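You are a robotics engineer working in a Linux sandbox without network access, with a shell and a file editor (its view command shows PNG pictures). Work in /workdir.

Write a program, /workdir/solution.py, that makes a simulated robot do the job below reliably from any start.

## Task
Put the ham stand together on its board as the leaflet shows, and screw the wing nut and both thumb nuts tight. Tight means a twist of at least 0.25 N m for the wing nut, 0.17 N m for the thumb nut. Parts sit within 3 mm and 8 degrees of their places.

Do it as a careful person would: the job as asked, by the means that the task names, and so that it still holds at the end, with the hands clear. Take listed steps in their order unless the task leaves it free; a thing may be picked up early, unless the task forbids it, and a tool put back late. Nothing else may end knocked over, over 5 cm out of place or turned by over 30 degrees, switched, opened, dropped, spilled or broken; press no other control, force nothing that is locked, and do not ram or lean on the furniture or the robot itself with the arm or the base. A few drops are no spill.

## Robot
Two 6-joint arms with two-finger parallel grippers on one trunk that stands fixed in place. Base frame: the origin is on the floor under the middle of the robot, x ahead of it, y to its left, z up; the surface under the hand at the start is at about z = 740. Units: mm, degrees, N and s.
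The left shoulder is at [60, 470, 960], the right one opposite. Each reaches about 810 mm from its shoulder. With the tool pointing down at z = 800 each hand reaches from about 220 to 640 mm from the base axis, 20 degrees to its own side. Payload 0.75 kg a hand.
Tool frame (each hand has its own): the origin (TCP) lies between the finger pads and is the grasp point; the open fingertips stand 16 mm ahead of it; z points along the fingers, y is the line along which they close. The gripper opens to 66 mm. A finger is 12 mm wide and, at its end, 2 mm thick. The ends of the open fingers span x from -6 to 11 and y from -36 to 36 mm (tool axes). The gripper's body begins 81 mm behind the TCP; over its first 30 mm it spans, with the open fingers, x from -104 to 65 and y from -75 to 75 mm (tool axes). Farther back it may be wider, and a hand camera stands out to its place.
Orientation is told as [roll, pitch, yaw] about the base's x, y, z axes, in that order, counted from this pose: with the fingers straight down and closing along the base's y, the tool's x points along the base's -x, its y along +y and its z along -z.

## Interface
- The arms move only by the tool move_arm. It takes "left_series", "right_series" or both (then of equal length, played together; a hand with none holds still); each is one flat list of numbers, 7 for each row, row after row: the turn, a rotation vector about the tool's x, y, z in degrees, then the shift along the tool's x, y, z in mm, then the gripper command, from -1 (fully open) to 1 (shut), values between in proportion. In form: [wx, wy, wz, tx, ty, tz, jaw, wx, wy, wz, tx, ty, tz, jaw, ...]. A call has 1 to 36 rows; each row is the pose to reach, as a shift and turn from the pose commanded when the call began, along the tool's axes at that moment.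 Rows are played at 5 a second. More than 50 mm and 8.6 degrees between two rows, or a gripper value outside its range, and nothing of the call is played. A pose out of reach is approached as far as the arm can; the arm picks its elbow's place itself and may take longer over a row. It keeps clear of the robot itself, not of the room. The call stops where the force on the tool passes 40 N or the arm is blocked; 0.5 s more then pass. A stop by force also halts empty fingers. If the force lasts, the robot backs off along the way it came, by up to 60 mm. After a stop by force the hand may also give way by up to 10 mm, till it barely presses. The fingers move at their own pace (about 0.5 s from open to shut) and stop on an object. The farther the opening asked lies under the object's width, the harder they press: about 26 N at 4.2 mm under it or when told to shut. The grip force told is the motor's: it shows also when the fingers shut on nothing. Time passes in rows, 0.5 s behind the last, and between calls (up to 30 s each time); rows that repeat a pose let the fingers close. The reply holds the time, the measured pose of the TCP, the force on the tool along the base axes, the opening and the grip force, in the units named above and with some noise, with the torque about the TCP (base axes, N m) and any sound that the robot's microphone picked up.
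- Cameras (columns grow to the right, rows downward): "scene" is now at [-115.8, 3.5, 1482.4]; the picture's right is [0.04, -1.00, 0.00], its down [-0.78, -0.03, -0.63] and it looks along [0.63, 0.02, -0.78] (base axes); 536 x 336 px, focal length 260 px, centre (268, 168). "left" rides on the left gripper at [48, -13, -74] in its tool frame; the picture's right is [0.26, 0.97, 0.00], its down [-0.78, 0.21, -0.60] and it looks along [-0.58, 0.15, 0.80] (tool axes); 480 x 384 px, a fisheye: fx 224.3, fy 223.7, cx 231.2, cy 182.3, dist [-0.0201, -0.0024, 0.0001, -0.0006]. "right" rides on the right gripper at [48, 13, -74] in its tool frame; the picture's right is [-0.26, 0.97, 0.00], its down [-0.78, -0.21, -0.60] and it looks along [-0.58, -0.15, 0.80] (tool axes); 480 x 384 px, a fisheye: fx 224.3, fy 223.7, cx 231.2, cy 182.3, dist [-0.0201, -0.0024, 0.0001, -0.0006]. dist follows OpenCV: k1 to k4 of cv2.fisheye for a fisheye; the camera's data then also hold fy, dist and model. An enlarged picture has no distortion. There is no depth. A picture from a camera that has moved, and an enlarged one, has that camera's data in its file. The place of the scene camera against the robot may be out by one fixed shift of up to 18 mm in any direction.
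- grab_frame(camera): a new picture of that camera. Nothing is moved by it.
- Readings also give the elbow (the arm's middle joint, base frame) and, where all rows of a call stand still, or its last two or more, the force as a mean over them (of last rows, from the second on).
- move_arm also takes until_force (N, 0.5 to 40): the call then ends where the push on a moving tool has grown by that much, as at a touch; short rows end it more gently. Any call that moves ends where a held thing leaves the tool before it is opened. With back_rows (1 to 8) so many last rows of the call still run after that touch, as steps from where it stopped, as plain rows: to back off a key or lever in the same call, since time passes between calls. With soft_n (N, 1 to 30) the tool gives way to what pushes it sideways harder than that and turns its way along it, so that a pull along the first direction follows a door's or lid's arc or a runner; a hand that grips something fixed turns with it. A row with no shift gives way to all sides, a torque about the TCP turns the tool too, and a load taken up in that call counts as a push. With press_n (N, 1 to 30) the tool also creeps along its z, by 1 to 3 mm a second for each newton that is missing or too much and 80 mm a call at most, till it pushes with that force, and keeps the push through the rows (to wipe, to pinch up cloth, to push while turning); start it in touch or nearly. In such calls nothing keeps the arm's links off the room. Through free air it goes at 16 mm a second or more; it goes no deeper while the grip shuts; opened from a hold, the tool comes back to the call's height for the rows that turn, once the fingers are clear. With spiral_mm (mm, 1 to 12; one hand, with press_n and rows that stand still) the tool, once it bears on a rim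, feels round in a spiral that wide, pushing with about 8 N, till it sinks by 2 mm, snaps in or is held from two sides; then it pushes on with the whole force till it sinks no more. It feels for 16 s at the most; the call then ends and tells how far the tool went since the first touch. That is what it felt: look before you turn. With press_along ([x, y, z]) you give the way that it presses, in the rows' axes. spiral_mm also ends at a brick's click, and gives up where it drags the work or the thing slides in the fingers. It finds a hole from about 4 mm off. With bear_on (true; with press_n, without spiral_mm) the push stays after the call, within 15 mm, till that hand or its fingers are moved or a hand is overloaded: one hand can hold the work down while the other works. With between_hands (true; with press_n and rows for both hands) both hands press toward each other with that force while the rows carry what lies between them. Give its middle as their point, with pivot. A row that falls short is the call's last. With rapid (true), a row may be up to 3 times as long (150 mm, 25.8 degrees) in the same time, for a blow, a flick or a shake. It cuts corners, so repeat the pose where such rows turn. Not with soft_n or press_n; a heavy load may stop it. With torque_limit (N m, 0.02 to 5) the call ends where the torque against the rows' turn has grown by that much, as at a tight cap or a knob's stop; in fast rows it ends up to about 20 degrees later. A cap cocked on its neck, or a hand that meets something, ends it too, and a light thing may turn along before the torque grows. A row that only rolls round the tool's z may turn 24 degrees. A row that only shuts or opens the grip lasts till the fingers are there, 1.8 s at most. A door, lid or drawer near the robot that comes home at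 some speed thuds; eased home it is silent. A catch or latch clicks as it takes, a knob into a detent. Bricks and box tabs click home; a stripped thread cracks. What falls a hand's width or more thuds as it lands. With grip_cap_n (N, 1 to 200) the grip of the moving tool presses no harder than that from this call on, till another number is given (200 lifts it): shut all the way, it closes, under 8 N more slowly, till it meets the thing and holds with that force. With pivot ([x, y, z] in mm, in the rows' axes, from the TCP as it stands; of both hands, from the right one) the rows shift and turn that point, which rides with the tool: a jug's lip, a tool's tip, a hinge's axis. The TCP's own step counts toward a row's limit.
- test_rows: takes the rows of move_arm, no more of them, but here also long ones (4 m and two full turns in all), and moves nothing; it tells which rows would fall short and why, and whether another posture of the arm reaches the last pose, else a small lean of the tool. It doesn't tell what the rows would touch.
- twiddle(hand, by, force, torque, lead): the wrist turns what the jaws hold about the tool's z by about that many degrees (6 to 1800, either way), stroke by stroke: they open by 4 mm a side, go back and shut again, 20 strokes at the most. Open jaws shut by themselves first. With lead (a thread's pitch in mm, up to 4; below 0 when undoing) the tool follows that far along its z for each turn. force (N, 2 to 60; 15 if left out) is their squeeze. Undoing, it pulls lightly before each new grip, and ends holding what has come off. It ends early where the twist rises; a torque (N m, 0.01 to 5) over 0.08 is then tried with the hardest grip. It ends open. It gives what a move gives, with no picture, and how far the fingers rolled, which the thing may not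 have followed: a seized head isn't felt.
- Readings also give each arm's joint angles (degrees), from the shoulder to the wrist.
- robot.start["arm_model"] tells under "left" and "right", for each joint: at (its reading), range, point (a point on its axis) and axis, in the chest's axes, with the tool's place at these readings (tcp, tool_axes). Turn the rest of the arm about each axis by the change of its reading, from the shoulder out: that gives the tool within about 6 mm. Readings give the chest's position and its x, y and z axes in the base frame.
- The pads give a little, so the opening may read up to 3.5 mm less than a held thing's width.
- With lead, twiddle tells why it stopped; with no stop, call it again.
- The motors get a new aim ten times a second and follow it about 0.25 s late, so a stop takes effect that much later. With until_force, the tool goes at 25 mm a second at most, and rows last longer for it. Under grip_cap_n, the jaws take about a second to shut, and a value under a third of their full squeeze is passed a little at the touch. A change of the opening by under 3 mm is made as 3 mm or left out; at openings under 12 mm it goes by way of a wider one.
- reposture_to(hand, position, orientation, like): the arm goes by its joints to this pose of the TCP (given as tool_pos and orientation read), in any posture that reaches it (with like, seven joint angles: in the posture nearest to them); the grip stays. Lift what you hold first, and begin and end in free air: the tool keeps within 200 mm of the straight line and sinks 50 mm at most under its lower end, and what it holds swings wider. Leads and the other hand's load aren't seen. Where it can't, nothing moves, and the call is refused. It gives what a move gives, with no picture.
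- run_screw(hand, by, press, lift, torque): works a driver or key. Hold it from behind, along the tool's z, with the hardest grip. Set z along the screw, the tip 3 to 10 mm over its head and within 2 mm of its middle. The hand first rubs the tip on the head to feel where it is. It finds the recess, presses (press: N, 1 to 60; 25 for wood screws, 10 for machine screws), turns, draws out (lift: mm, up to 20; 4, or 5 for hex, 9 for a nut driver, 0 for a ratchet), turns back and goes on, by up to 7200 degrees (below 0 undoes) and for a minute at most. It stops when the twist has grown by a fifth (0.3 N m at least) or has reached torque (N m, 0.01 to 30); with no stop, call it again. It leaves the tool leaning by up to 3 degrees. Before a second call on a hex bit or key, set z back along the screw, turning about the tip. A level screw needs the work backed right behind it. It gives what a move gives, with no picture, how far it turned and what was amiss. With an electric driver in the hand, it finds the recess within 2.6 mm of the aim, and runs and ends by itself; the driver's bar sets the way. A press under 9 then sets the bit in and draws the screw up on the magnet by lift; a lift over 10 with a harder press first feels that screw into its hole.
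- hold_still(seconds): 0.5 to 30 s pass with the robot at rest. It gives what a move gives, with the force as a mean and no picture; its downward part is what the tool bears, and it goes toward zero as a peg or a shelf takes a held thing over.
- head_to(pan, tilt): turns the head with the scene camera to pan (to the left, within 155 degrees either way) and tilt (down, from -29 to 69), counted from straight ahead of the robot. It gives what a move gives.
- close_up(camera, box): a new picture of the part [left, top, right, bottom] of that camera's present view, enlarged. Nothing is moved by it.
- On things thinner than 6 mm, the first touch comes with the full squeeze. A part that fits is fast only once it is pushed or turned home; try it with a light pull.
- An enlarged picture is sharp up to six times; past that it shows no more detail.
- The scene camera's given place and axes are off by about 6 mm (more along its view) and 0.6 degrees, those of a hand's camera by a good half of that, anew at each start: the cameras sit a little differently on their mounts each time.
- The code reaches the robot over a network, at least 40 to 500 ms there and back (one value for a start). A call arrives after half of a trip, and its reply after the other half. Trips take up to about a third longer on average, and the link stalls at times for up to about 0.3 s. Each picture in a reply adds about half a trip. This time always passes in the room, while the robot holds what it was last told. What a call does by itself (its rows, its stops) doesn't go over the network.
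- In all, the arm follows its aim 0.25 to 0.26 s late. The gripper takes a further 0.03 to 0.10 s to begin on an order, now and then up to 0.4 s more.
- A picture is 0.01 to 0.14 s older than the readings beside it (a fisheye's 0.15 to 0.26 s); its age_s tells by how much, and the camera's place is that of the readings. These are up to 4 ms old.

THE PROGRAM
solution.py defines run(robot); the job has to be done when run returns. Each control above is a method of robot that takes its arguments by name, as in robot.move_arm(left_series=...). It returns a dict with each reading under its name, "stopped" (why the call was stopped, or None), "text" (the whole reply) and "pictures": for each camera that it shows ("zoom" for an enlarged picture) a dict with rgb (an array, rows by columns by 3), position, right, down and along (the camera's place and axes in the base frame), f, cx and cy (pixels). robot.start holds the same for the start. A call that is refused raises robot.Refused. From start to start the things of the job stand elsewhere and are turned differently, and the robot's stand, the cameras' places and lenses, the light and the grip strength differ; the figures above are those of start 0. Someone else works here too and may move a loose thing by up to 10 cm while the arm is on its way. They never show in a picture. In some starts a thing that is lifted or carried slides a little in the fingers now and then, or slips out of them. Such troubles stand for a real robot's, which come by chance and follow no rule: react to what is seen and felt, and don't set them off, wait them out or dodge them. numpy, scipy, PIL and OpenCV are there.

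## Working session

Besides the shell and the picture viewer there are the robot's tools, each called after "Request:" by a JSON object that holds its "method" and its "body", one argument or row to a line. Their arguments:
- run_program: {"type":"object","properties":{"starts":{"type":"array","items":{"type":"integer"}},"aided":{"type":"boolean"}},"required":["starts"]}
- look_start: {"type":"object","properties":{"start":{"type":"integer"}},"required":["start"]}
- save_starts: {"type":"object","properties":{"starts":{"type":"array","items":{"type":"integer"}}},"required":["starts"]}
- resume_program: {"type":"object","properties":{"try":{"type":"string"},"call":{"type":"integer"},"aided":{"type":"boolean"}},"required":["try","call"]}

Start 0 reads:
time: 0.0
left_tool_pos: [321.9, 147.5, 1059.8]
left_orientation: [0.9, 0.8, -0.2]
left_ft_force: [-0.1, 0.0, 0.3]
left_wrist_torque: [0.02, 0.0, -0.01]
left_grip_width: 66.0
left_finger_force: 0.1
left_joint angles: [50.9, 11.9, 0.0, 74.6, 0.1, 94.7, 50.7]
left_elbow: [135.9, 377.0, 1241.1]
right_tool_pos: [330.4, -122.1, 994.1]
right_orientation: [-1.0, 0.8, 0.3]
right_ft_force: [0.1, -0.8, 0.3]
right_wrist_torque: [-0.02, -0.02, 0.01]
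right_grip_width: 66.0
right_finger_force: 0.0
right_joint angles: [52.1, 17.6, 0.0, 79.0, 0.1, 84.8, 51.8]
right_elbow: [150.0, -354.0, 1227.8]
chest position: [-0.0, -0.1, 959.8]
chest axes: [[1.0, 0.0, 0.0], [0.0, 1.0, 0.0], [0.0, 0.0, 1.0]]
head pan, tilt: [2.2, 50.9]
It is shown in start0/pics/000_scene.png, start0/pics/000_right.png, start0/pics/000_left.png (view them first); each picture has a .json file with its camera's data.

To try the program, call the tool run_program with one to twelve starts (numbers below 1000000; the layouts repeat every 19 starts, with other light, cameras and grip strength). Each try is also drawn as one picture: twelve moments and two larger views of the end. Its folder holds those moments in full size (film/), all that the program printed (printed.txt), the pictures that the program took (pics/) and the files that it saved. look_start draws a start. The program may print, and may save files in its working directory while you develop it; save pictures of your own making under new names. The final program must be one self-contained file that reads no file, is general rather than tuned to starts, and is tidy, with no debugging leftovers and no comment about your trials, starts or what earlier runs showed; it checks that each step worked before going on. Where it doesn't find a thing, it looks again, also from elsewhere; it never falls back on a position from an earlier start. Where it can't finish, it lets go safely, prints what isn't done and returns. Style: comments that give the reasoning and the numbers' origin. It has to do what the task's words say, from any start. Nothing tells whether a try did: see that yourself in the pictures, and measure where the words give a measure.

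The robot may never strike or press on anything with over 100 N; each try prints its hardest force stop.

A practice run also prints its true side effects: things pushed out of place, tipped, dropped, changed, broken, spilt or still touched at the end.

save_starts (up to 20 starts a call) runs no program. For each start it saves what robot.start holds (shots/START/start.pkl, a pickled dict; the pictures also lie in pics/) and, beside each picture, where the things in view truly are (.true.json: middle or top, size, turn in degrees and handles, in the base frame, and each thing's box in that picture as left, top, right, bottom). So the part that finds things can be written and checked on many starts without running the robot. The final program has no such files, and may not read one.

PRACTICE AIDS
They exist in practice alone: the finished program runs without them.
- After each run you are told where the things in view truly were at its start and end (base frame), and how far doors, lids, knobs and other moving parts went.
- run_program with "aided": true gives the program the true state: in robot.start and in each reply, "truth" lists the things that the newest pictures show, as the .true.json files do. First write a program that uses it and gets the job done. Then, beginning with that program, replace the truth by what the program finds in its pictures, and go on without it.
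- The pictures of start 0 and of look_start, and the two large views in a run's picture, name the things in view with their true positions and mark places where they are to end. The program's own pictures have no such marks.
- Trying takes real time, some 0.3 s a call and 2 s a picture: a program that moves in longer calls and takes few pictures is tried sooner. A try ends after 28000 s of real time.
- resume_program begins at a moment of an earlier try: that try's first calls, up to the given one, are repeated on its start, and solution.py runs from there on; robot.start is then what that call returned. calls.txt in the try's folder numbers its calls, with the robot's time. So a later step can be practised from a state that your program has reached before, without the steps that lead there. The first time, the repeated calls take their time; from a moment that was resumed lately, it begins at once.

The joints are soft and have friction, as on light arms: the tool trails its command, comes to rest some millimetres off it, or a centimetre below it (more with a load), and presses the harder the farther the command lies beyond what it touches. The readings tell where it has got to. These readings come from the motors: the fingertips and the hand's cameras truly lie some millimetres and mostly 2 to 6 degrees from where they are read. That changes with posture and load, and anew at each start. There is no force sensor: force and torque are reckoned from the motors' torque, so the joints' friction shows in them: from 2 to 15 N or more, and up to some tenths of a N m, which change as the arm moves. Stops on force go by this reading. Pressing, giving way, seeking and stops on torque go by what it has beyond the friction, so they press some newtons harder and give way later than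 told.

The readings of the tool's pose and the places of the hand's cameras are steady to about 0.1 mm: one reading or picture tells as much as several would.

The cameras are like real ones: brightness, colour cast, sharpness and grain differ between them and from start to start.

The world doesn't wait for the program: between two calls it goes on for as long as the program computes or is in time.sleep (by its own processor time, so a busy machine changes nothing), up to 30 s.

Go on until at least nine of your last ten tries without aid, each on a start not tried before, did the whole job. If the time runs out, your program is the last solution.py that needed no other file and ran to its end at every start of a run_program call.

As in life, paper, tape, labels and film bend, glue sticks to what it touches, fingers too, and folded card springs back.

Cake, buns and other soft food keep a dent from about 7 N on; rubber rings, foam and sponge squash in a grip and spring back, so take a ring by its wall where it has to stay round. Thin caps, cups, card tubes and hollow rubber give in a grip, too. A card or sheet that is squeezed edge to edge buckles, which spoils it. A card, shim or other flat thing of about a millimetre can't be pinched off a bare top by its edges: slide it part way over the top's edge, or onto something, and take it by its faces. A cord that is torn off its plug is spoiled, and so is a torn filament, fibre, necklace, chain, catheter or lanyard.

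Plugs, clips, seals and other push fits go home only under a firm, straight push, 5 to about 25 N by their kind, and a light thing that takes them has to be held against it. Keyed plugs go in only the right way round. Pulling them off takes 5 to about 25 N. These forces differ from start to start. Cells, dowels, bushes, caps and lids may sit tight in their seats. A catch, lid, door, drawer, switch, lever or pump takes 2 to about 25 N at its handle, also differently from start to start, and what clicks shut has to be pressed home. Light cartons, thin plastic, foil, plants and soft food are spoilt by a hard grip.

```bash
cd /workdir; ls -laR . | head -50; cat start0/pics/*.json; nproc; free -g; python3 -c "import cv2, scipy, numpy; print(cv2.__version__, scipy.__version__, numpy.__version__)"; pip list 2>/dev/null
```

```text
.:
total 16
drwxr-xr-x  4 agent agent 4096 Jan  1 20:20 .
drwxr-xr-x 22 root  root  4096 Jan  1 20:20 ..
drwxr-xr-x  2 agent agent 4096 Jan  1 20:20 pics
drwxr-xr-x  3 agent agent 4096 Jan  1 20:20 start0

./pics:
total 8
drwxr-xr-x 2 agent agent 4096 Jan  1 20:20 .
drwxr-xr-x 4 agent agent 4096 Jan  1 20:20 ..

./start0:
total 12
drwxr-xr-x 3 agent agent 4096 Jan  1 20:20 .
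drwxr-xr-x 4 agent agent 4096 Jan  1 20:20 ..
drwxr-xr-x 2 agent agent 4096 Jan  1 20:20 pics

./start0/pics:
total 844
drwxr-xr-x 2 agent agent   4096 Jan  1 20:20 .
drwxr-xr-x 3 agent agent   4096 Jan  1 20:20 ..
-rw-r--r-- 1 agent agent    272 Jan  1  1970 000_left.json
-rw-r--r-- 1 agent agent 284047 Jan  1  1970 000_left.png
-rw-r--r-- 1 agent agent    275 Jan  1  1970 000_right.json
-rw-r--r-- 1 agent agent 263974 Jan  1  1970 000_right.png
-rw-r--r-- 1 agent agent    194 Jan  1  1970 000_scene.json
-rw-r--r-- 1 agent agent 288497 Jan  1  1970 000_scene.png
{"position": [275.4, 133.0, 1134.5], "right": [-0.2534, 0.9672, 0.0192], "down": [0.7838, 0.1937, 0.59], "along": [0.5669, 0.1645, -0.8072], "f": 224.3, "cx": 231.2, "cy": 182.3, "fy": 223.7, "dist": [-0.0201, -0.0024, 0.0001, -0.0006], "model": "fisheye", "age_s": 0.202}{"position": [283.5, -107.6, 1068.2], "right": [0.2506, 0.9679, -0.0202], "down": [0.785, -0.191, 0.5893], "along": [0.5665, -0.1636, -0.8077], "f": 224.3, "cx": 231.2, "cy": 182.3, "fy": 223.7, "dist": [-0.0201, -0.0024, 0.0001, -0.0006], "model": "fisheye", "age_s": 0.184}{"position": [-115.8, 3.5, 1482.4], "right": [0.0381, -0.9993, 0.0], "down": [-0.7754, -0.0296, -0.6308], "along": [0.6303, 0.0241, -0.776], "f": 260.4, "cx": 268.0, "cy": 168.0, "age_s": 0.038}2
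               total        used        free      shared  buff/cache   available
Mem:               3           0           3           0           0           3
Swap:              0           0           0
4.12.0 1.16.1 2.3.5
```

View /workdir/start0/pics/000_scene.png

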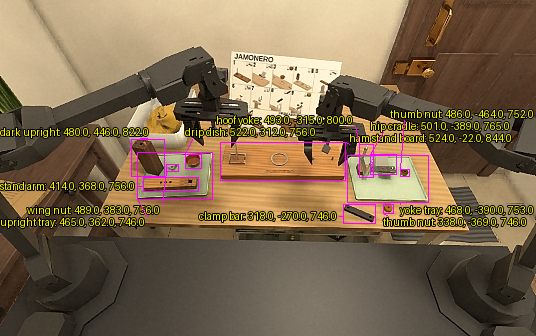

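View /workdir/start0/pics/000_right.png

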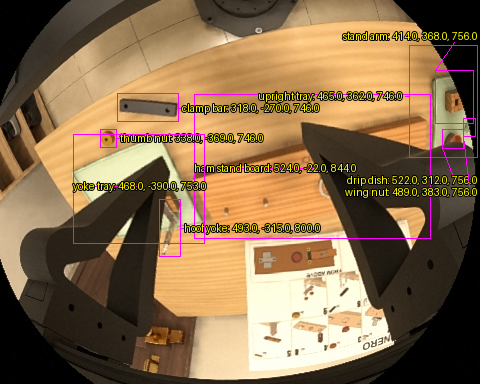

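View /workdir/start0/pics/000_left.png

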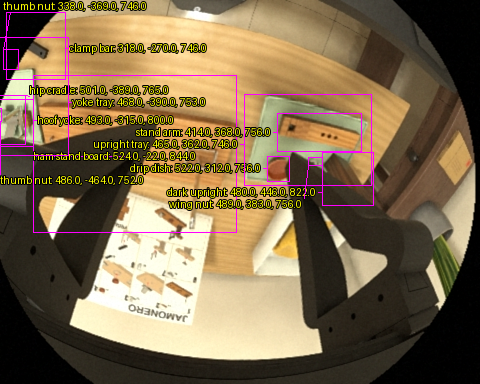

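Request:
{"method": "save_starts", "body": {
  "starts": [0,1,2,3,4,5,6,7,8,9,10,11,12,13,14,15,16,17,18]
}}

```text
shots/0: start.pkl, pics/000_scene.true.json, pics/000_right.true.json, pics/000_left.true.json
shots/1: start.pkl, pics/000_scene.true.json, pics/000_right.true.json, pics/000_left.true.json
shots/2: start.pkl, pics/000_scene.true.json, pics/000_right.true.json, pics/000_left.true.json
shots/3: start.pkl, pics/000_scene.true.json, pics/000_right.true.json, pics/000_left.true.json
shots/4: start.pkl, pics/000_scene.true.json, pics/000_right.true.json, pics/000_left.true.json
shots/5: start.pkl, pics/000_scene.true.json, pics/000_right.true.json, pics/000_left.true.json
shots/6: start.pkl, pics/000_scene.true.json, pics/000_right.true.json, pics/000_left.true.json
shots/7: start.pkl, pics/000_scene.true.json, pics/000_right.true.json, pics/000_left.true.json
shots/8: start.pkl, pics/000_scene.true.json, pics/000_right.true.json, pics/000_left.true.json
shots/9: start.pkl, pics/000_scene.true.json, pics/000_right.true.json, pics/000_left.true.json
shots/10: start.pkl, pics/000_scene.true.json, pics/000_right.true.json, pics/000_left.true.json
shots/11: start.pkl, pics/000_scene.true.json, pics/000_right.true.json, pics/000_left.true.json
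shots/12: start.pkl, pics/000_scene.true.json, pics/000_right.true.json, pics/000_left.true.json
shots/13: start.pkl, pics/000_scene.true.json, pics/000_right.true.json, pics/000_left.true.json
shots/14: start.pkl, pics/000_scene.true.json, pics/000_right.true.json, pics/000_left.true.json
shots/15: start.pkl, pics/000_scene.true.json, pics/000_right.true.json, pics/000_left.true.json
shots/16: start.pkl, pics/000_scene.true.json, pics/000_right.true.json, pics/000_left.true.json
shots/17: start.pkl, pics/000_scene.true.json, pics/000_right.true.json, pics/000_left.true.json
shots/18: start.pkl, pics/000_scene.true.json, pics/000_right.true.json, pics/000_left.true.json
```

Request:
{"method": "look_start", "body": {
  "start": 1
}}

```text
time: 0.0
left_tool_pos: [326.0, 306.7, 1087.6]
left_orientation: [0.5, 0.9, -0.1]
left_ft_force: [-0.2, -0.4, 0.0]
left_wrist_torque: [0.01, 0.04, 0.01]
left_grip_width: 65.9
left_finger_force: 0.1
left_joint angles: [31.5, -8.1, 0.0, 94.0, 0.0, 95.3, 31.4]
left_elbow: [74.0, 461.2, 1264.9]
right_tool_pos: [350.0, -26.1, 957.8]
right_orientation: [-1.2, 0.8, 0.4]
right_ft_force: [0.3, 0.2, 0.9]
right_wrist_torque: [0.03, 0.01, -0.03]
right_grip_width: 65.9
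right_finger_force: 0.1
right_joint angles: [56.8, 39.1, 0.0, 50.5, 0.1, 91.9, 56.4]
right_elbow: [189.1, -273.0, 1155.0]
chest position: [-0.1, -0.2, 959.8]
chest axes: [[1.0, -0.0002, 0.0], [0.0002, 1.0, 0.0], [0.0, 0.0, 1.0]]
head pan, tilt: [-2.0, 61.6]
pictures: runs/002_start1/pics/000_scene.png, runs/002_start1/pics/000_right.png, runs/002_start1/pics/000_left.png
```

```bash
cd /workdir; cat shots/0/pics/000_scene.true.json; echo; python3 -c "
import pickle
s=pickle.load(open('shots/0/start.pkl','rb'))
for k,v in s.items():
    if k=='pictures':
        for c,p in v.items(): print(c,{a:(b if a!='rgb' else b.shape) for a,b in p.items()})
    else: print(k,repr(v))
"; ls -R shots/0 runs
```

```text
{"time_s": 0.0, "things": [{"name": "ham stand board", "centre": [524.0, -22.0, 844.0], "size": [440.0, 150.0, 208.0], "yaw": -89.0, "tilt": 0, "foot_top_z": [740.0, 948.0], "box": [220, 142, 345, 180]}, {"name": "hip cradle", "centre": [501.0, -389.0, 765.0], "size": [94.0, 94.0, 39.0], "yaw": -91.0, "tilt": 0, "foot_top_z": [746.0, 784.0], "box": [370, 154, 396, 174]}, {"name": "drip dish", "centre": [522.0, 312.0, 756.0], "size": [58.0, 58.0, 20.0], "yaw": 92.0, "tilt": 0, "foot_top_z": [746.0, 766.0], "box": [185, 154, 201, 168]}, {"name": "dark upright", "centre": [480.0, 446.0, 822.0], "size": [50.0, 40.0, 152.0], "yaw": 76.0, "tilt": 0, "foot_top_z": [746.0, 898.0], "box": [131, 139, 164, 176]}, {"name": "stand arm", "centre": [414.0, 368.0, 756.0], "size": [180.0, 40.0, 20.0], "yaw": -86.0, "tilt": 0, "foot_top_z": [746.0, 766.0], "box": [143, 177, 198, 191]}, {"name": "hoof yoke", "centre": [493.0, -315.0, 800.0], "size": [16.0, 84.0, 104.0], "yaw": -90.0, "tilt": 0, "foot_top_z": [748.0, 852.0], "box": [359, 144, 373, 177]}, {"name": "clamp bar", "centre": [318.0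, -270.0, 746.0], "size": [96.0, 20.0, 12.0], "yaw": -117.0, "tilt": 0, "foot_top_z": [740.0, 752.0], "box": [343, 204, 375, 223]}, {"name": "wing nut", "centre": [489.0, 383.0, 756.0], "size": [41.0, 17.0, 20.0], "yaw": 114.0, "tilt": 0, "foot_top_z": [746.0, 766.0], "box": [166, 164, 178, 171]}, {"name": "thumb nut", "centre": [338.0, -369.0, 746.0], "size": [25.0, 25.0, 12.0], "yaw": 136.0, "tilt": 0, "foot_top_z": [740.0, 752.0], "box": [383, 204, 393, 213]}, {"name": "thumb nut", "centre": [486.0, -464.0, 752.0], "size": [25.0, 25.0, 12.0], "yaw": -86.0, "tilt": 0, "foot_top_z": [746.0, 758.0], "box": [400, 169, 409, 176]}, {"name": "yoke tray", "centre": [468.0, -390.0, 753.0], "size": [240.0, 200.0, 26.0], "yaw": -90.0, "tilt": 0, "foot_top_z": [740.0, 766.0], "box": [347, 155, 428, 202]}, {"name": "upright tray", "centre": [465.0, 362.0, 746.0], "size": [240.0, 200.0, 12.0], "yaw": -86.0, "tilt": 0, "foot_top_z": [740.0, 752.0], "box": [137, 152, 212, 199]}]}
stopped None
text 'time: 0.0\nleft_tool_pos: [321.9, 147.5, 1059.8]\nleft_orientation: [0.9, 0.8, -0.2]\nleft_ft_force: [-0.1, 0.0, 0.3]\nleft_wrist_torque: [0.02, 0.0, -0.01]\nleft_grip_width: 66.0\nleft_finger_force: 0.1\nleft_joint angles: [50.9, 11.9, 0.0, 74.6, 0.1, 94.7, 50.7]\nleft_elbow: [135.9, 377.0, 1241.1]\nright_tool_pos: [330.4, -122.1, 994.1]\nright_orientation: [-1.0, 0.8, 0.3]\nright_ft_force: [0.1, -0.8, 0.3]\nright_wrist_torque: [-0.02, -0.02, 0.01]\nright_grip_width: 66.0\nright_finger_force: 0.0\nright_joint angles: [52.1, 17.6, 0.0, 79.0, 0.1, 84.8, 51.8]\nright_elbow: [150.0, -354.0, 1227.8]\nchest position: [-0.0, -0.1, 959.8]\nchest axes: [[1.0, 0.0, 0.0], [0.0, 1.0, 0.0], [0.0, 0.0, 1.0]]\nhead pan, tilt: [2.2, 50.9]'
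time 0.0
left_tool_pos [321.9, 147.5, 1059.8]
left_orientation [0.9, 0.8, -0.2]
left_ft_force [-0.1, 0.0, 0.3]
left_wrist_torque [0.02, 0.0, -0.01]
left_grip_width 66.0
left_finger_force 0.1
left_joint angles [50.9, 11.9, 0.0, 74.6, 0.1, 94.7, 50.7]
left_elbow [135.9, 377.0, 1241.1]
right_tool_pos [330.4, -122.1, 994.1]
right_orientation [-1.0, 0.8, 0.3]
right_ft_force [0.1, -0.8, 0.3]
right_wrist_torque [-0.02, -0.02, 0.01]
right_grip_width 66.0
right_finger_force 0.0
right_joint angles [52.1, 17.6, 0.0, 79.0, 0.1, 84.8, 51.8]
right_elbow [150.0, -354.0, 1227.8]
chest position [-0.0, -0.1, 959.8]
chest axes [[1.0, 0.0, 0.0], [0.0, 1.0, 0.0], [0.0, 0.0, 1.0]]
head pan, tilt [2.2, 50.9]
scene {'position': array([-115.8,    3.5, 1482.4]), 'right': array([ 0.0381, -0.9993,  0.    ]), 'down': array([-0.7754, -0.0296, -0.6308]), 'along': array([ 0.6303,  0.0241, -0.776 ]), 'f': 260.4, 'cx': 268.0, 'cy': 168.0, 'age_s': 0.038, 'rgb': (336, 536, 3)}
right {'position': array([ 283.5, -107.6, 1068.2]), 'right': array([ 0.2506,  0.9679, -0.0202]), 'down': array([ 0.785 , -0.191 ,  0.5893]), 'along': array([ 0.5665, -0.1636, -0.8077]), 'f': 224.3, 'cx': 231.2, 'cy': 182.3, 'fy': 223.7, 'dist': array([-0.0201, -0.0024,  0.0001, -0.0006]), 'model': 'fisheye', 'age_s': 0.184, 'rgb': (384, 480, 3)}
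left {'position': array([ 275.4,  133. , 1134.5]), 'right': array([-0.2534,  0.9672,  0.0192]), 'down': array([0.7838, 0.1937, 0.59  ]), 'along': array([ 0.5669,  0.1645, -0.8072]), 'f': 224.3, 'cx': 231.2, 'cy': 182.3, 'fy': 223.7, 'dist': array([-0.0201, -0.0024,  0.0001, -0.0006]), 'model': 'fisheye', 'age_s': 0.202, 'rgb': (384, 480, 3)}
arm_model {'left': {'at': [50.91, 11.93, 0.01, 74.58, 0.07, 94.72, 50.7], 'range': [[-175.0, 175.0], [-104.0, 70.0], [0.0, 0.0], [2.0, 178.0], [-175.0, 175.0], [-105.0, 126.0], [-175.0, 175.0]], 'point': [[60.0, 470.0, -48.0], [60.0, 470.0, 0.0], [60.0, 470.0, 0.0], [135.9, 376.6, 281.2], [261.7, 221.7, 293.4], [324.7, 144.2, 299.4], [323.2, 145.9, 194.7]], 'axis': [[0.0, 0.0, -1.0], [0.7761, 0.6306, 0.0], [0.0, 0.0, 0.0], [0.7761, 0.6306, 0.0], [-0.6294, 0.7747, -0.0608], [0.7762, 0.6305, -0.0013], [0.0146, -0.016, 0.9998]], 'slides': [False, False, False, False, False, False, False], 'tcp': [321.8, 147.4, 99.7], 'tool_axes': [[-0.9999, 0.0029, 0.0139], [0.0031, 0.9999, 0.0159], [-0.0138, 0.016, -0.9998]]}, 'right': {'at': [52.11, 17.57, 0.0, 78.99, 0.08, 84.77, 51.79], 'range': [[-175.0, 175.0], [-104.0, 70.0], [0.0, 0.0], [2.0, 178.0], [-175.0, 175.0], [-105.0, 126.0], [-175.0, 175.0]], 'point': [[60.0, -470.0, -48.1], [60.0, -470.0, 0.0], [60.0, -470.0, 0.0], [150.5, -353.7, 268.0], [272.5, -196.9, 245.1], [333.5, -118.5, 233.7], [331.9, -120.3, 129.0]], 'axis': [[0.0, 0.0, 1.0], [-0.7892, 0.6141, 0.0], [0.0, 0.0, 0.0], [-0.7892, 0.6141, 0.0], [0.6101, 0.7841, -0.1143], [-0.7891, 0.6142, 0.0013], [-0.0154, -0.0176, -0.9997]], 'slides': [False, False, False, False, False, False, False], 'tcp': [330.5, -122.0, 34.0], 'tool_axes': [[-0.9999, -0.0045, 0.0147], [-0.0048, 0.9998, -0.0175], [-0.0146, -0.0176, -0.9997]]}}
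runs:
002_start1

runs/002_start1:
pics

runs/002_start1/pics:
000_left.json
000_left.png
000_right.json
000_right.png
000_scene.json
000_scene.png

shots/0:
pics
start.pkl

shots/0/pics:
000_left.json
000_left.png
000_left.true.json
000_right.json
000_right.png
000_right.true.json
000_scene.json
000_scene.png
000_scene.true.json
```

View /workdir/runs/002_start1/pics/000_scene.png

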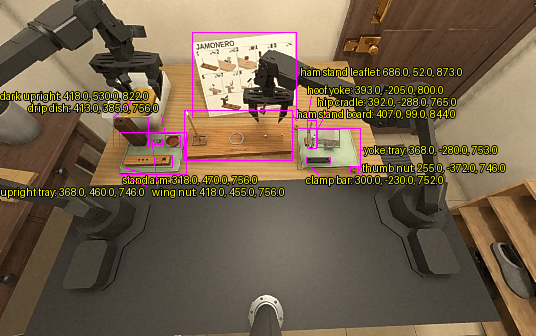

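```bash
cd /workdir; python3 -c "
import json,glob,pickle,numpy as np,cv2
for i in range(19):
    T={}
    print('--',i)
    seen=set()
    for c in ['scene','left','right']:
        for t in json.load(open(f'shots/{i}/pics/000_{c}.true.json'))['things']:
            k=(t['name'],tuple(t['centre']))
            if k in seen: continue
            seen.add(k)
            print('  ',t['name'],[int(x) for x in t['centre']],[int(x) for x in t['size']],int(t['yaw']),t['tilt'],t['foot_top_z'], c[0])
" > layouts.txt; head -100 layouts.txt
python3 -c "
import pickle,numpy as np,cv2
ims=[pickle.load(open(f'shots/{i}/start.pkl','rb'))['pictures']['scene']['rgb'] for i in range(19)]
ims.append(ims[0]*0)
for k in range(2):
    sub=ims[k*10:k*10+10]+[ims[0]*0]*2
    im=np.vstack([np.hstack(sub[r*3:r*3+3]) for r in range(4)])
    cv2.imwrite(f'pics/all{k}.png',im[...,::-1])
"
cat > solution.py <<'E'
import numpy as np
def run(robot):
    r=robot.head_to(pan=0,tilt=45)
    print(r['text'])
    r=robot.close_up(camera='scene',box=[215,60,355,160])
    print(r['text'])
    print({k:v for k,v in r['pictures']['zoom'].items() if k!='rgb'}, r['pictures']['zoom']['rgb'].shape)
    r=robot.close_up(camera='right',box=[240,210,420,380])
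    print({k:v for k,v in r['pictures']['zoom'].items() if k!='rgb'}, r['pictures']['zoom']['rgb'].shape)
    r=robot.close_up(camera='left',box=[60,185,220,335])
    r=robot.close_up(camera='left',box=[240,80,380,210])
    r=robot.close_up(camera='right',box=[60,80,220,260])
    r=robot.close_up(camera='right',box=[180,110,440,250])
    print(dir(robot))
E
```

```text
-- 0
   ham stand board [524, -22, 844] [440, 150, 208] -89 0 [740.0, 948.0] s
   hip cradle [501, -389, 765] [94, 94, 39] -91 0 [746.0, 784.0] s
   drip dish [522, 312, 756] [58, 58, 20] 92 0 [746.0, 766.0] s
   dark upright [480, 446, 822] [50, 40, 152] 76 0 [746.0, 898.0] s
   stand arm [414, 368, 756] [180, 40, 20] -86 0 [746.0, 766.0] s
   hoof yoke [493, -315, 800] [16, 84, 104] -90 0 [748.0, 852.0] s
   clamp bar [318, -270, 746] [96, 20, 12] -117 0 [740.0, 752.0] s
   wing nut [489, 383, 756] [41, 17, 20] 114 0 [746.0, 766.0] s
   thumb nut [338, -369, 746] [25, 25, 12] 136 0 [740.0, 752.0] s
   thumb nut [486, -464, 752] [25, 25, 12] -86 0 [746.0, 758.0] s
   yoke tray [468, -390, 753] [240, 200, 26] -90 0 [740.0, 766.0] s
   upright tray [465, 362, 746] [240, 200, 12] -86 0 [740.0, 752.0] s
-- 1
   ham stand board [407, 99, 844] [440, 150, 208] -88 0 [740.0, 948.0] s
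   hip cradle [392, -288, 765] [94, 94, 39] 81 0 [746.0, 784.0] s
   drip dish [413, 385, 756] [58, 58, 20] -90 0 [746.0, 766.0] s
   dark upright [418, 530, 822] [50, 40, 152] -90 0 [746.0, 898.0] s
   stand arm [318, 470, 756] [180, 40, 20] -90 0 [746.0, 766.0] s
   hoof yoke [393, -205, 800] [16, 84, 104] -90 0 [748.0, 852.0] s
   clamp bar [300, -230, 752] [96, 20, 12] -90 0 [746.0, 758.0] s
   wing nut [418, 455, 756] [41, 17, 20] -90 0 [746.0, 766.0] s
   thumb nut [481, -160, 746] [25, 25, 12] 158 0 [740.0, 752.0] s
   thumb nut [255, -372, 746] [25, 25, 12] -147 0 [740.0, 752.0] s
   yoke tray [368, -280, 753] [240, 200, 26] -90 0 [740.0, 766.0] s
   ham stand leaflet [686, 52, 873] [420, 193, 265] -81 0 [740.0, 1005.0] s
   upright tray [368, 460, 746] [240, 200, 12] -90 0 [740.0, 752.0] s
-- 2
   ham stand board [517, -24, 844] [440, 150, 208] -89 0 [740.0, 948.0] s
   hip cradle [516, -437, 765] [94, 94, 39] -32 0 [746.0, 784.0] s
   drip dish [499, 278, 756] [58, 58, 20] -173 0 [746.0, 766.0] s
   dark upright [518, 430, 822] [50, 40, 152] -90 0 [746.0, 898.0] s
   stand arm [418, 370, 756] [180, 40, 20] -90 0 [746.0, 766.0] s
   hoof yoke [493, -305, 800] [16, 84, 104] -90 0 [748.0, 852.0] s
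   clamp bar [323, -434, 746] [96, 20, 12] -90 0 [740.0, 752.0] s
   wing nut [582, 337, 753] [41, 17, 20] 174 27 [733.0, 772.0] s
   thumb nut [590, -276, 746] [25, 25, 12] -178 0 [740.0, 752.0] s
   thumb nut [396, -473, 752] [25, 25, 12] -117 0 [746.0, 758.0] s
   upright tray [468, 360, 746] [240, 200, 12] -90 0 [740.0, 752.0] s
   yoke tray [468, -380, 753] [240, 200, 26] -90 0 [740.0, 766.0] s
-- 3
   ham stand board [512, -5, 844] [440, 150, 208] -92 0 [740.0, 948.0] s
   hip cradle [522, -425, 765] [94, 94, 39] -77 0 [746.0, 784.0] s
   drip dish [478, 288, 756] [58, 58, 20] -89 0 [746.0, 766.0] s
   dark upright [488, 391, 822] [50, 40, 152] -80 0 [746.0, 898.0] s
   stand arm [382, 372, 756] [180, 40, 20] -89 0 [746.0, 766.0] s
   hoof yoke [485, -306, 800] [16, 84, 104] -77 0 [748.0, 852.0] s
   clamp bar [317, -282, 746] [96, 20, 12] -98 0 [740.0, 752.0] s
   wing nut [433, 358, 756] [41, 17, 20] 116 0 [746.0, 766.0] s
   thumb nut [313, -427, 746] [25, 25, 12] -16 0 [740.0, 752.0] s
   thumb nut [445, -452, 752] [25, 25, 12] 87 0 [746.0, 758.0] s
   upright tray [432, 362, 746] [240, 200, 12] -89 0 [740.0, 752.0] s
-- 4
   ham stand board [467, 96, 844] [440, 150, 208] -94 0 [740.0, 948.0] s
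   hip cradle [548, -285, 759] [94, 94, 39] 89 0 [740.0, 778.0] s
   drip dish [463, 385, 756] [58, 58, 20] -90 0 [746.0, 766.0] s
   dark upright [468, 530, 822] [50, 40, 152] -90 0 [746.0, 898.0] s
   stand arm [368, 470, 756] [180, 40, 20] -90 0 [746.0, 766.0] s
   hoof yoke [430, -196, 800] [16, 84, 104] -92 0 [748.0, 852.0] s
   clamp bar [374, -252, 752] [96, 20, 12] -174 0 [746.0, 758.0] s
   wing nut [425, 453, 756] [41, 17, 20] 156 0 [746.0, 766.0] s
   thumb nut [420, -319, 752] [25, 25, 12] 22 0 [746.0, 758.0] s
   thumb nut [337, -357, 752] [25, 25, 12] -92 0 [746.0, 758.0] s
   upright tray [418, 460, 746] [240, 200, 12] -90 0 [740.0, 752.0] s
   yoke tray [402, -270, 753] [240, 200, 26] -92 0 [740.0, 766.0] s
   ham stand leaflet [731, 13, 873] [420, 193, 265] -102 0 [740.0, 1005.0] s
-- 5
   ham stand board [508, 93, 844] [440, 150, 208] -83 0 [740.0, 948.0] s
   hip cradle [597, -285, 759] [94, 94, 39] -73 0 [740.0, 778.0] s
   drip dish [495, 385, 756] [58, 58, 20] -90 0 [746.0, 766.0] s
   dark upright [472, 543, 822] [50, 40, 152] -58 0 [746.0, 898.0] s
   stand arm [401, 471, 756] [180, 40, 20] -90 0 [746.0, 766.0] s
   hoof yoke [493, -205, 800] [16, 84, 104] -90 0 [748.0, 852.0] s
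   clamp bar [325, -156, 746] [96, 20, 12] 24 0 [740.0, 752.0] s
   wing nut [382, 366, 756] [41, 17, 20] -10 0 [746.0, 766.0] s
   thumb nut [341, -286, 746] [25, 25, 12] 72 0 [740.0, 752.0] s
   thumb nut [512, -380, 752] [25, 25, 12] -103 0 [746.0, 758.0] s
   upright tray [451, 461, 746] [240, 200, 12] -90 0 [740.0, 752.0] s
   yoke tray [468, -280, 753] [240, 200, 26] -90 0 [740.0, 766.0] s
-- 6
   ham stand board [415, 85, 844] [440, 150, 208] -94 0 [740.0, 948.0] s
   hip cradle [388, -338, 765] [94, 94, 39] -91 0 [746.0, 784.0] s
   drip dish [401, 390, 756] [58, 58, 20] -88 0 [746.0, 766.0] s
   dark upright [369, 538, 822] [50, 40, 152] 46 0 [746.0, 898.0] s
   stand arm [303, 471, 756] [180, 40, 20] -88 0 [746.0, 766.0] s
   hoof yoke [380, -213, 800] [16, 84, 104] -91 0 [748.0, 852.0] s
   clamp bar [499, -215, 746] [96, 20, 12] -101 0 [740.0, 752.0] s
   wing nut [385, 473, 756] [41, 17, 20] 18 0 [746.0, 766.0] s
   thumb nut [291, -322, 752] [25, 25, 12] -91 0 [746.0, 758.0] s
   thumb nut [274, -373, 752] [25, 25, 12] -64 0 [746.0, 758.0] s
   yoke tray [354, -288, 753] [240, 200, 26] -91 0 [740.0, 766.0] s
   ham stand leaflet [626, 88, 873] [420, 193, 265] -87 0 [740.0, 1005.0] s
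   upright tray [354, 463, 746] [240, 200, 12] -88 0 [740.0, 752.0] s
-- 7
   ham stand board [449, -13, 844] [440, 150, 208] -115 0 [740.0, 948.0] s
   hip cradle [513, -403, 765] [94, 94, 39] 80 0 [746.0, 784.0] s
   drip dish [486, 274, 756] [58, 58, 20] 107 0 [746.0, 766.0] s
   dark upright [518, 430, 822] [50, 40, 152] -90 0 [746.0, 898.0] s
   stand arm [418, 370, 756] [180, 40, 20] -90 0 [746.0, 766.0] s
   hoof yoke [508, -311, 800] [16, 84, 104] -85 0 [748.0, 852.0] sTraceback (most recent call last):
  File "<string>", line 12, in <module>
    print('  ',t['name'],[int(x) for x in t['centre']],[int(x) for x in t['size']],int(t['yaw']),t['tilt'],t['foot_top_z'], c[0])
                                                                        ~^^^^^^^^
KeyError: 'size'
```

Request:
{"method": "run_program", "body": {
  "starts": [0]
}}

```text
start 0: the program ran to its end; ended at 2 s after 7 calls; force stops 0; side effects: none; picture: runs/003_start0/film.png
truly, at the start (base frame, mm): ham stand board middle [524.0, -22.0, 844.0], turned -89.0 degrees; hip cradle middle [501.0, -389.0, 765.0], turned -91.0 degrees; drip dish middle [522.0, 312.0, 756.0], turned 92.0 degrees; dark upright middle [480.0, 446.0, 822.0], turned 76.0 degrees; stand arm middle [414.0, 368.0, 756.0], turned -86.0 degrees; hoof yoke middle [493.0, -315.0, 800.0], turned -90.0 degrees; clamp bar middle [318.0, -270.0, 746.0], turned -117.0 degrees; wing nut middle [489.0, 383.0, 756.0], turned 114.0 degrees; thumb nut middle [338.0, -369.0, 746.0], turned 136.0 degrees; thumb nut middle [486.0, -464.0, 752.0], turned -86.0 degrees; yoke tray middle [468.0, -390.0, 753.0], turned -90.0 degrees; upright tray middle [465.0, 362.0, 746.0], turned -86.0 degrees
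truly, at the end (base frame, mm): ham stand board middle [524.0, -22.0, 844.0], turned -89.0 degrees; hip cradle middle [501.0, -389.0, 765.0], turned -91.0 degrees; drip dish middle [522.0, 312.0, 756.0], turned 92.0 degrees; dark upright middle [480.0, 446.0, 822.0], turned 76.0 degrees; stand arm middle [414.0, 368.0, 756.0], turned -86.0 degrees; hoof yoke middle [493.0, -315.0, 800.0], turned -90.0 degrees; clamp bar middle [318.0, -270.0, 746.0], turned -117.0 degrees; wing nut middle [489.0, 383.0, 756.0], turned 114.0 degrees; thumb nut middle [338.0, -369.0, 746.0], turned 136.0 degrees; thumb nut middle [486.0, -464.0, 752.0], turned -86.0 degrees; yoke tray middle [468.0, -390.0, 753.0], turned -90.0 degrees; upright tray middle [465.0, 362.0, 746.0], turned -86.0 degrees
time: 1.1
left_tool_pos: [322.3, 147.3, 1059.8]
left_orientation: [0.8, 0.7, -0.2]
left_ft_force: [1.6, -2.7, 2.0]
left_wrist_torque: [0.04, 0.08, -0.01]
left_grip_width: 66.0
left_finger_force: 0.0
left_joint angles: [50.9, 11.9, 0.0, 74.6, 0.0, 94.6, 50.7]
left_elbow: [135.9, 377.0, 1241.1]
right_tool_pos: [330.7, -122.0, 994.1]
right_orientation: [-1.0, 0.8, 0.3]
right_ft_force: [1.5, 3.3, 1.0]
right_wrist_torque: [-0.01, 0.08, 0.02]
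right_grip_width: 66.0
right_finger_force: 0.2
right_joint angles: [52.1, 17.6, 0.0, 79.0, 0.0, 84.7, 51.8]
right_elbow: [150.0, -354.0, 1227.8]
chest position: [-0.0, -0.1, 959.8]
chest axes: [[1.0, 0.0, 0.0], [0.0, 1.0, 0.0], [0.0, 0.0, 1.0]]
head pan, tilt: [0.0, 45.1]
3.36 times; it has an f, cx and cy of its own
{'position': array([-109. ,   -0. , 1491.9]), 'right': array([ 1.e-04, -1.e+00,  0.e+00]), 'down': array([-7.089e-01, -1.000e-04, -7.053e-01]), 'along': array([ 7.053e-01,  1.000e-04, -7.089e-01]), 'f': 874.9, 'cx': 210.9, 'cy': 362.9, 'age_s': 0.032} (336, 536, 3)
{'position': array([ 283.6, -107.5, 1068.2]), 'right': array([ 0.2505,  0.9679, -0.0194]), 'down': array([ 0.7842, -0.1911,  0.5904]), 'along': array([ 0.5677, -0.1631, -0.8069]), 'f': 228.0, 'cx': -9.1, 'cy': -9.1, 'age_s': 0.155} (480, 480, 3)
['Refused', '__class__', '__copy__', '__deepcopy__', '__delattr__', '__dict__', '__dir__', '__doc__', '__eq__', '__firstlineno__', '__format__', '__ge__', '__getattr__', '__getattribute__', '__getstate__', '__gt__', '__hash__', '__init__', '__init_subclass__', '__le__', '__lt__', '__module__', '__ne__', '__new__', '__reduce__', '__reduce_ex__', '__repr__', '__setattr__', '__sizeof__', '__static_attributes__', '__str__', '__subclasshook__', '__weakref__', '_answer', '_n', 'start']
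```

View /workdir/pics/all0.png

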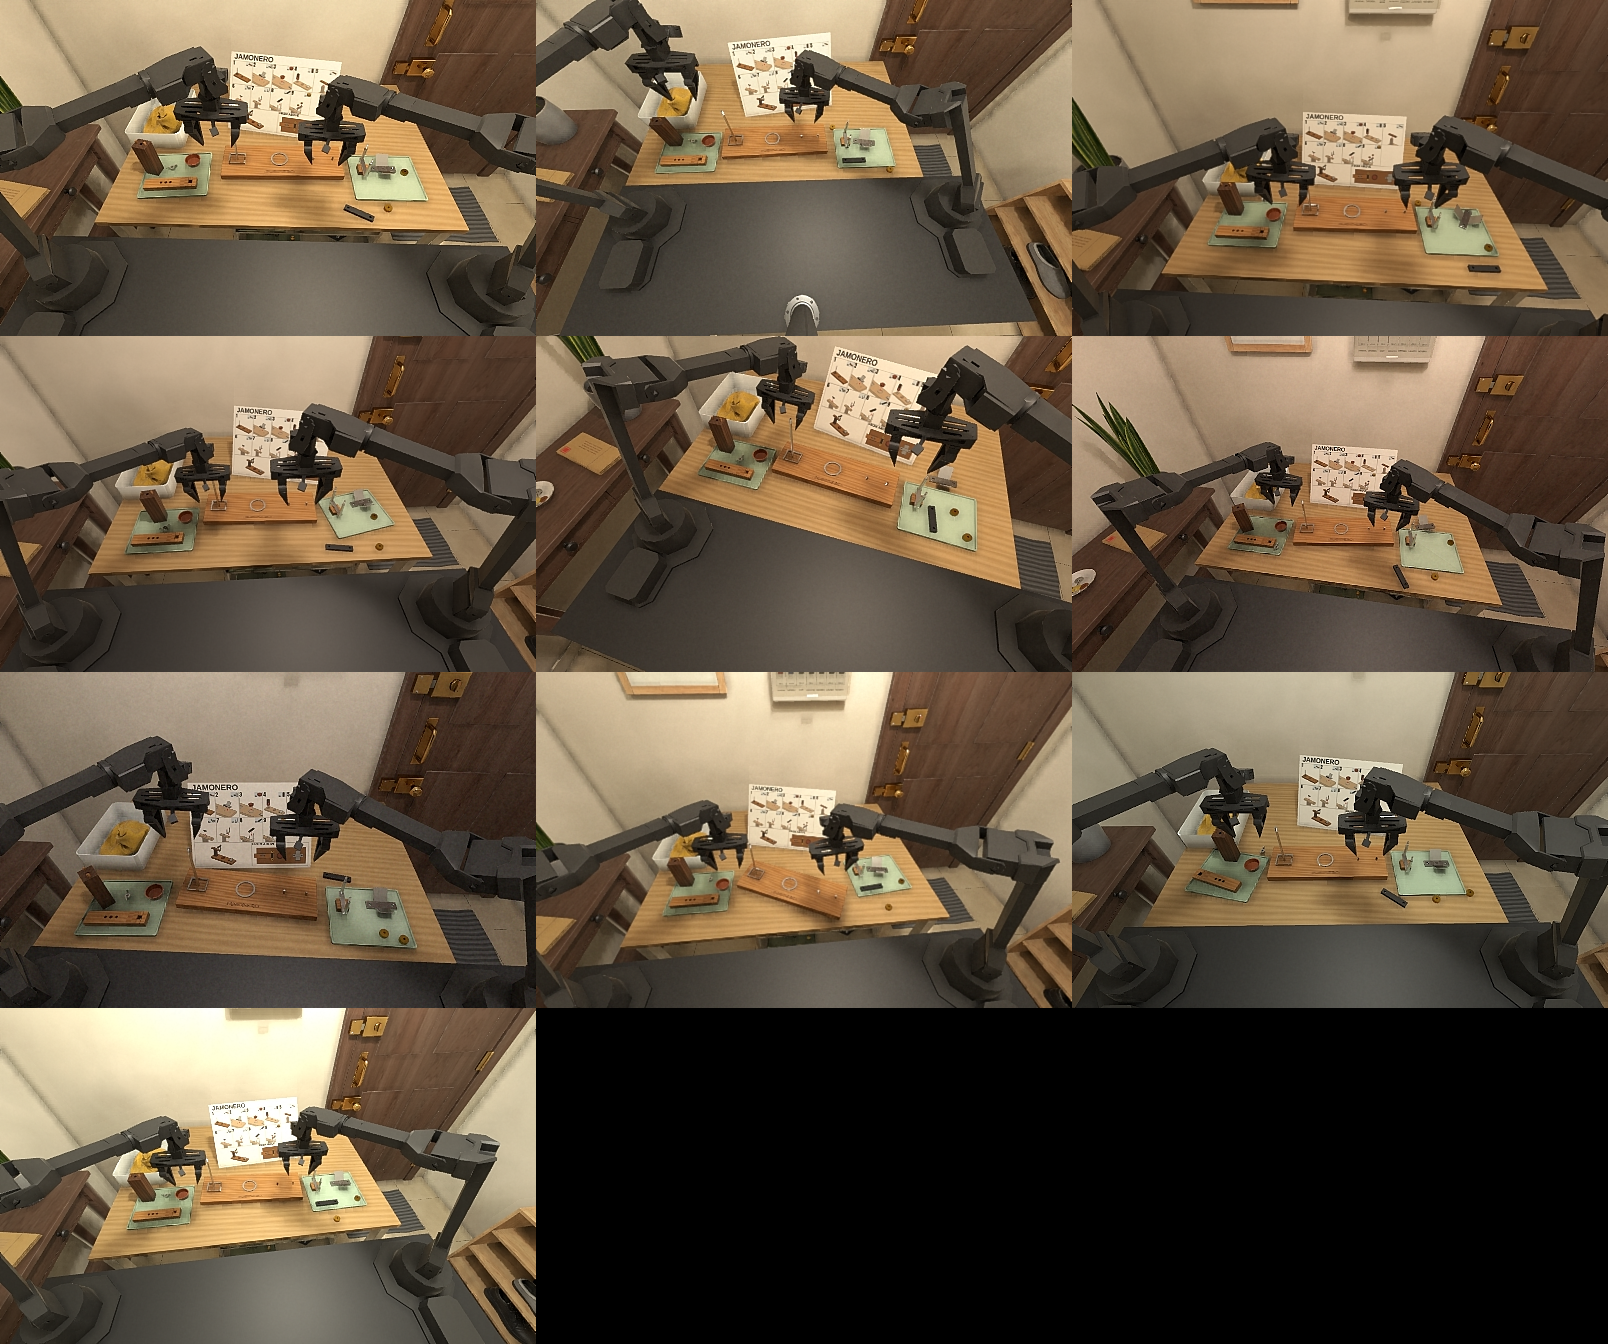

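```bash
cd /workdir; ls -R runs/003_start0; cat runs/003_start0/calls.txt; cat runs/003_start0/pics/003*.json; grep -l . shots/*/pics/000_scene.true.json | head -0; python3 -c "
import json
for i in range(19):
    for c in ['scene','left','right']:
        for t in json.load(open(f'shots/{i}/pics/000_{c}.true.json'))['things']:
            if 'size' not in t: print(i,c,t)
"
```

```text
runs/003_start0:
calls.txt
film
film.png
pics
printed.txt
solution.py

runs/003_start0/film:
00_0s.png
01_0s.png
02_0s.png
03_0s.png
04_0s.png
05_0s.png
06_2s.png
07_2s.png
08_2s.png
09_2s.png
10_2s.png
11_2s.png

runs/003_start0/pics:
000_left.json
000_left.png
000_right.json
000_right.png
000_scene.json
000_scene.png
002_zoom.json
002_zoom.png
003_zoom.json
003_zoom.png
004_zoom.json
004_zoom.png
005_zoom.json
005_zoom.png
006_zoom.json
006_zoom.png
007_zoom.json
007_zoom.png
1 1.1 s head_to
2 1.2 s close_up
3 1.3 s close_up
4 1.4 s close_up
5 1.5 s close_up
6 1.6 s close_up
7 1.7 s close_up
{"position": [283.6, -107.5, 1068.2], "right": [0.2505, 0.9679, -0.0194], "down": [0.7842, -0.1911, 0.5904], "along": [0.5677, -0.1631, -0.8069], "f": 228.0, "cx": -9.1, "cy": -9.1, "age_s": 0.155}12 scene {'name': 'yellow t-shirt', 'centre': [641.0, 568.0, 777.0], 'corners': [[756.0, 578.0, 747.0], [742.0, 634.0, 753.0], [540.0, 648.0, 746.0], [599.0, 487.0, 813.0]], 'top_z': 849.0, 'own_corners': [[638.0, 572.0, 769.0], [647.0, 563.0, 746.0], [662.0, 637.0, 746.0], [652.0, 488.0, 766.0]], 'lies_open': 0.21, 'neck': [703.0, 572.0, 750.0], 'box': [134, 75, 173, 105]}
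12 left {'name': 'yellow t-shirt', 'centre': [641.0, 568.0, 777.0], 'corners': [[756.0, 578.0, 747.0], [742.0, 634.0, 753.0], [540.0, 648.0, 746.0], [599.0, 487.0, 813.0]], 'top_z': 849.0, 'own_corners': [[638.0, 572.0, 769.0], [647.0, 563.0, 746.0], [662.0, 637.0, 746.0], [652.0, 488.0, 766.0]], 'lies_open': 0.21, 'neck': [703.0, 572.0, 750.0], 'box': [251, 162, 343, 238]}
12 right {'name': 'yellow t-shirt', 'centre': [641.0, 568.0, 777.0], 'corners': [[756.0, 578.0, 747.0], [742.0, 634.0, 753.0], [540.0, 648.0, 746.0], [599.0, 487.0, 813.0]], 'top_z': 849.0, 'own_corners': [[638.0, 572.0, 769.0], [647.0, 563.0, 746.0], [662.0, 637.0, 746.0], [652.0, 488.0, 766.0]], 'lies_open': 0.21, 'neck': [703.0, 572.0, 750.0]}
```

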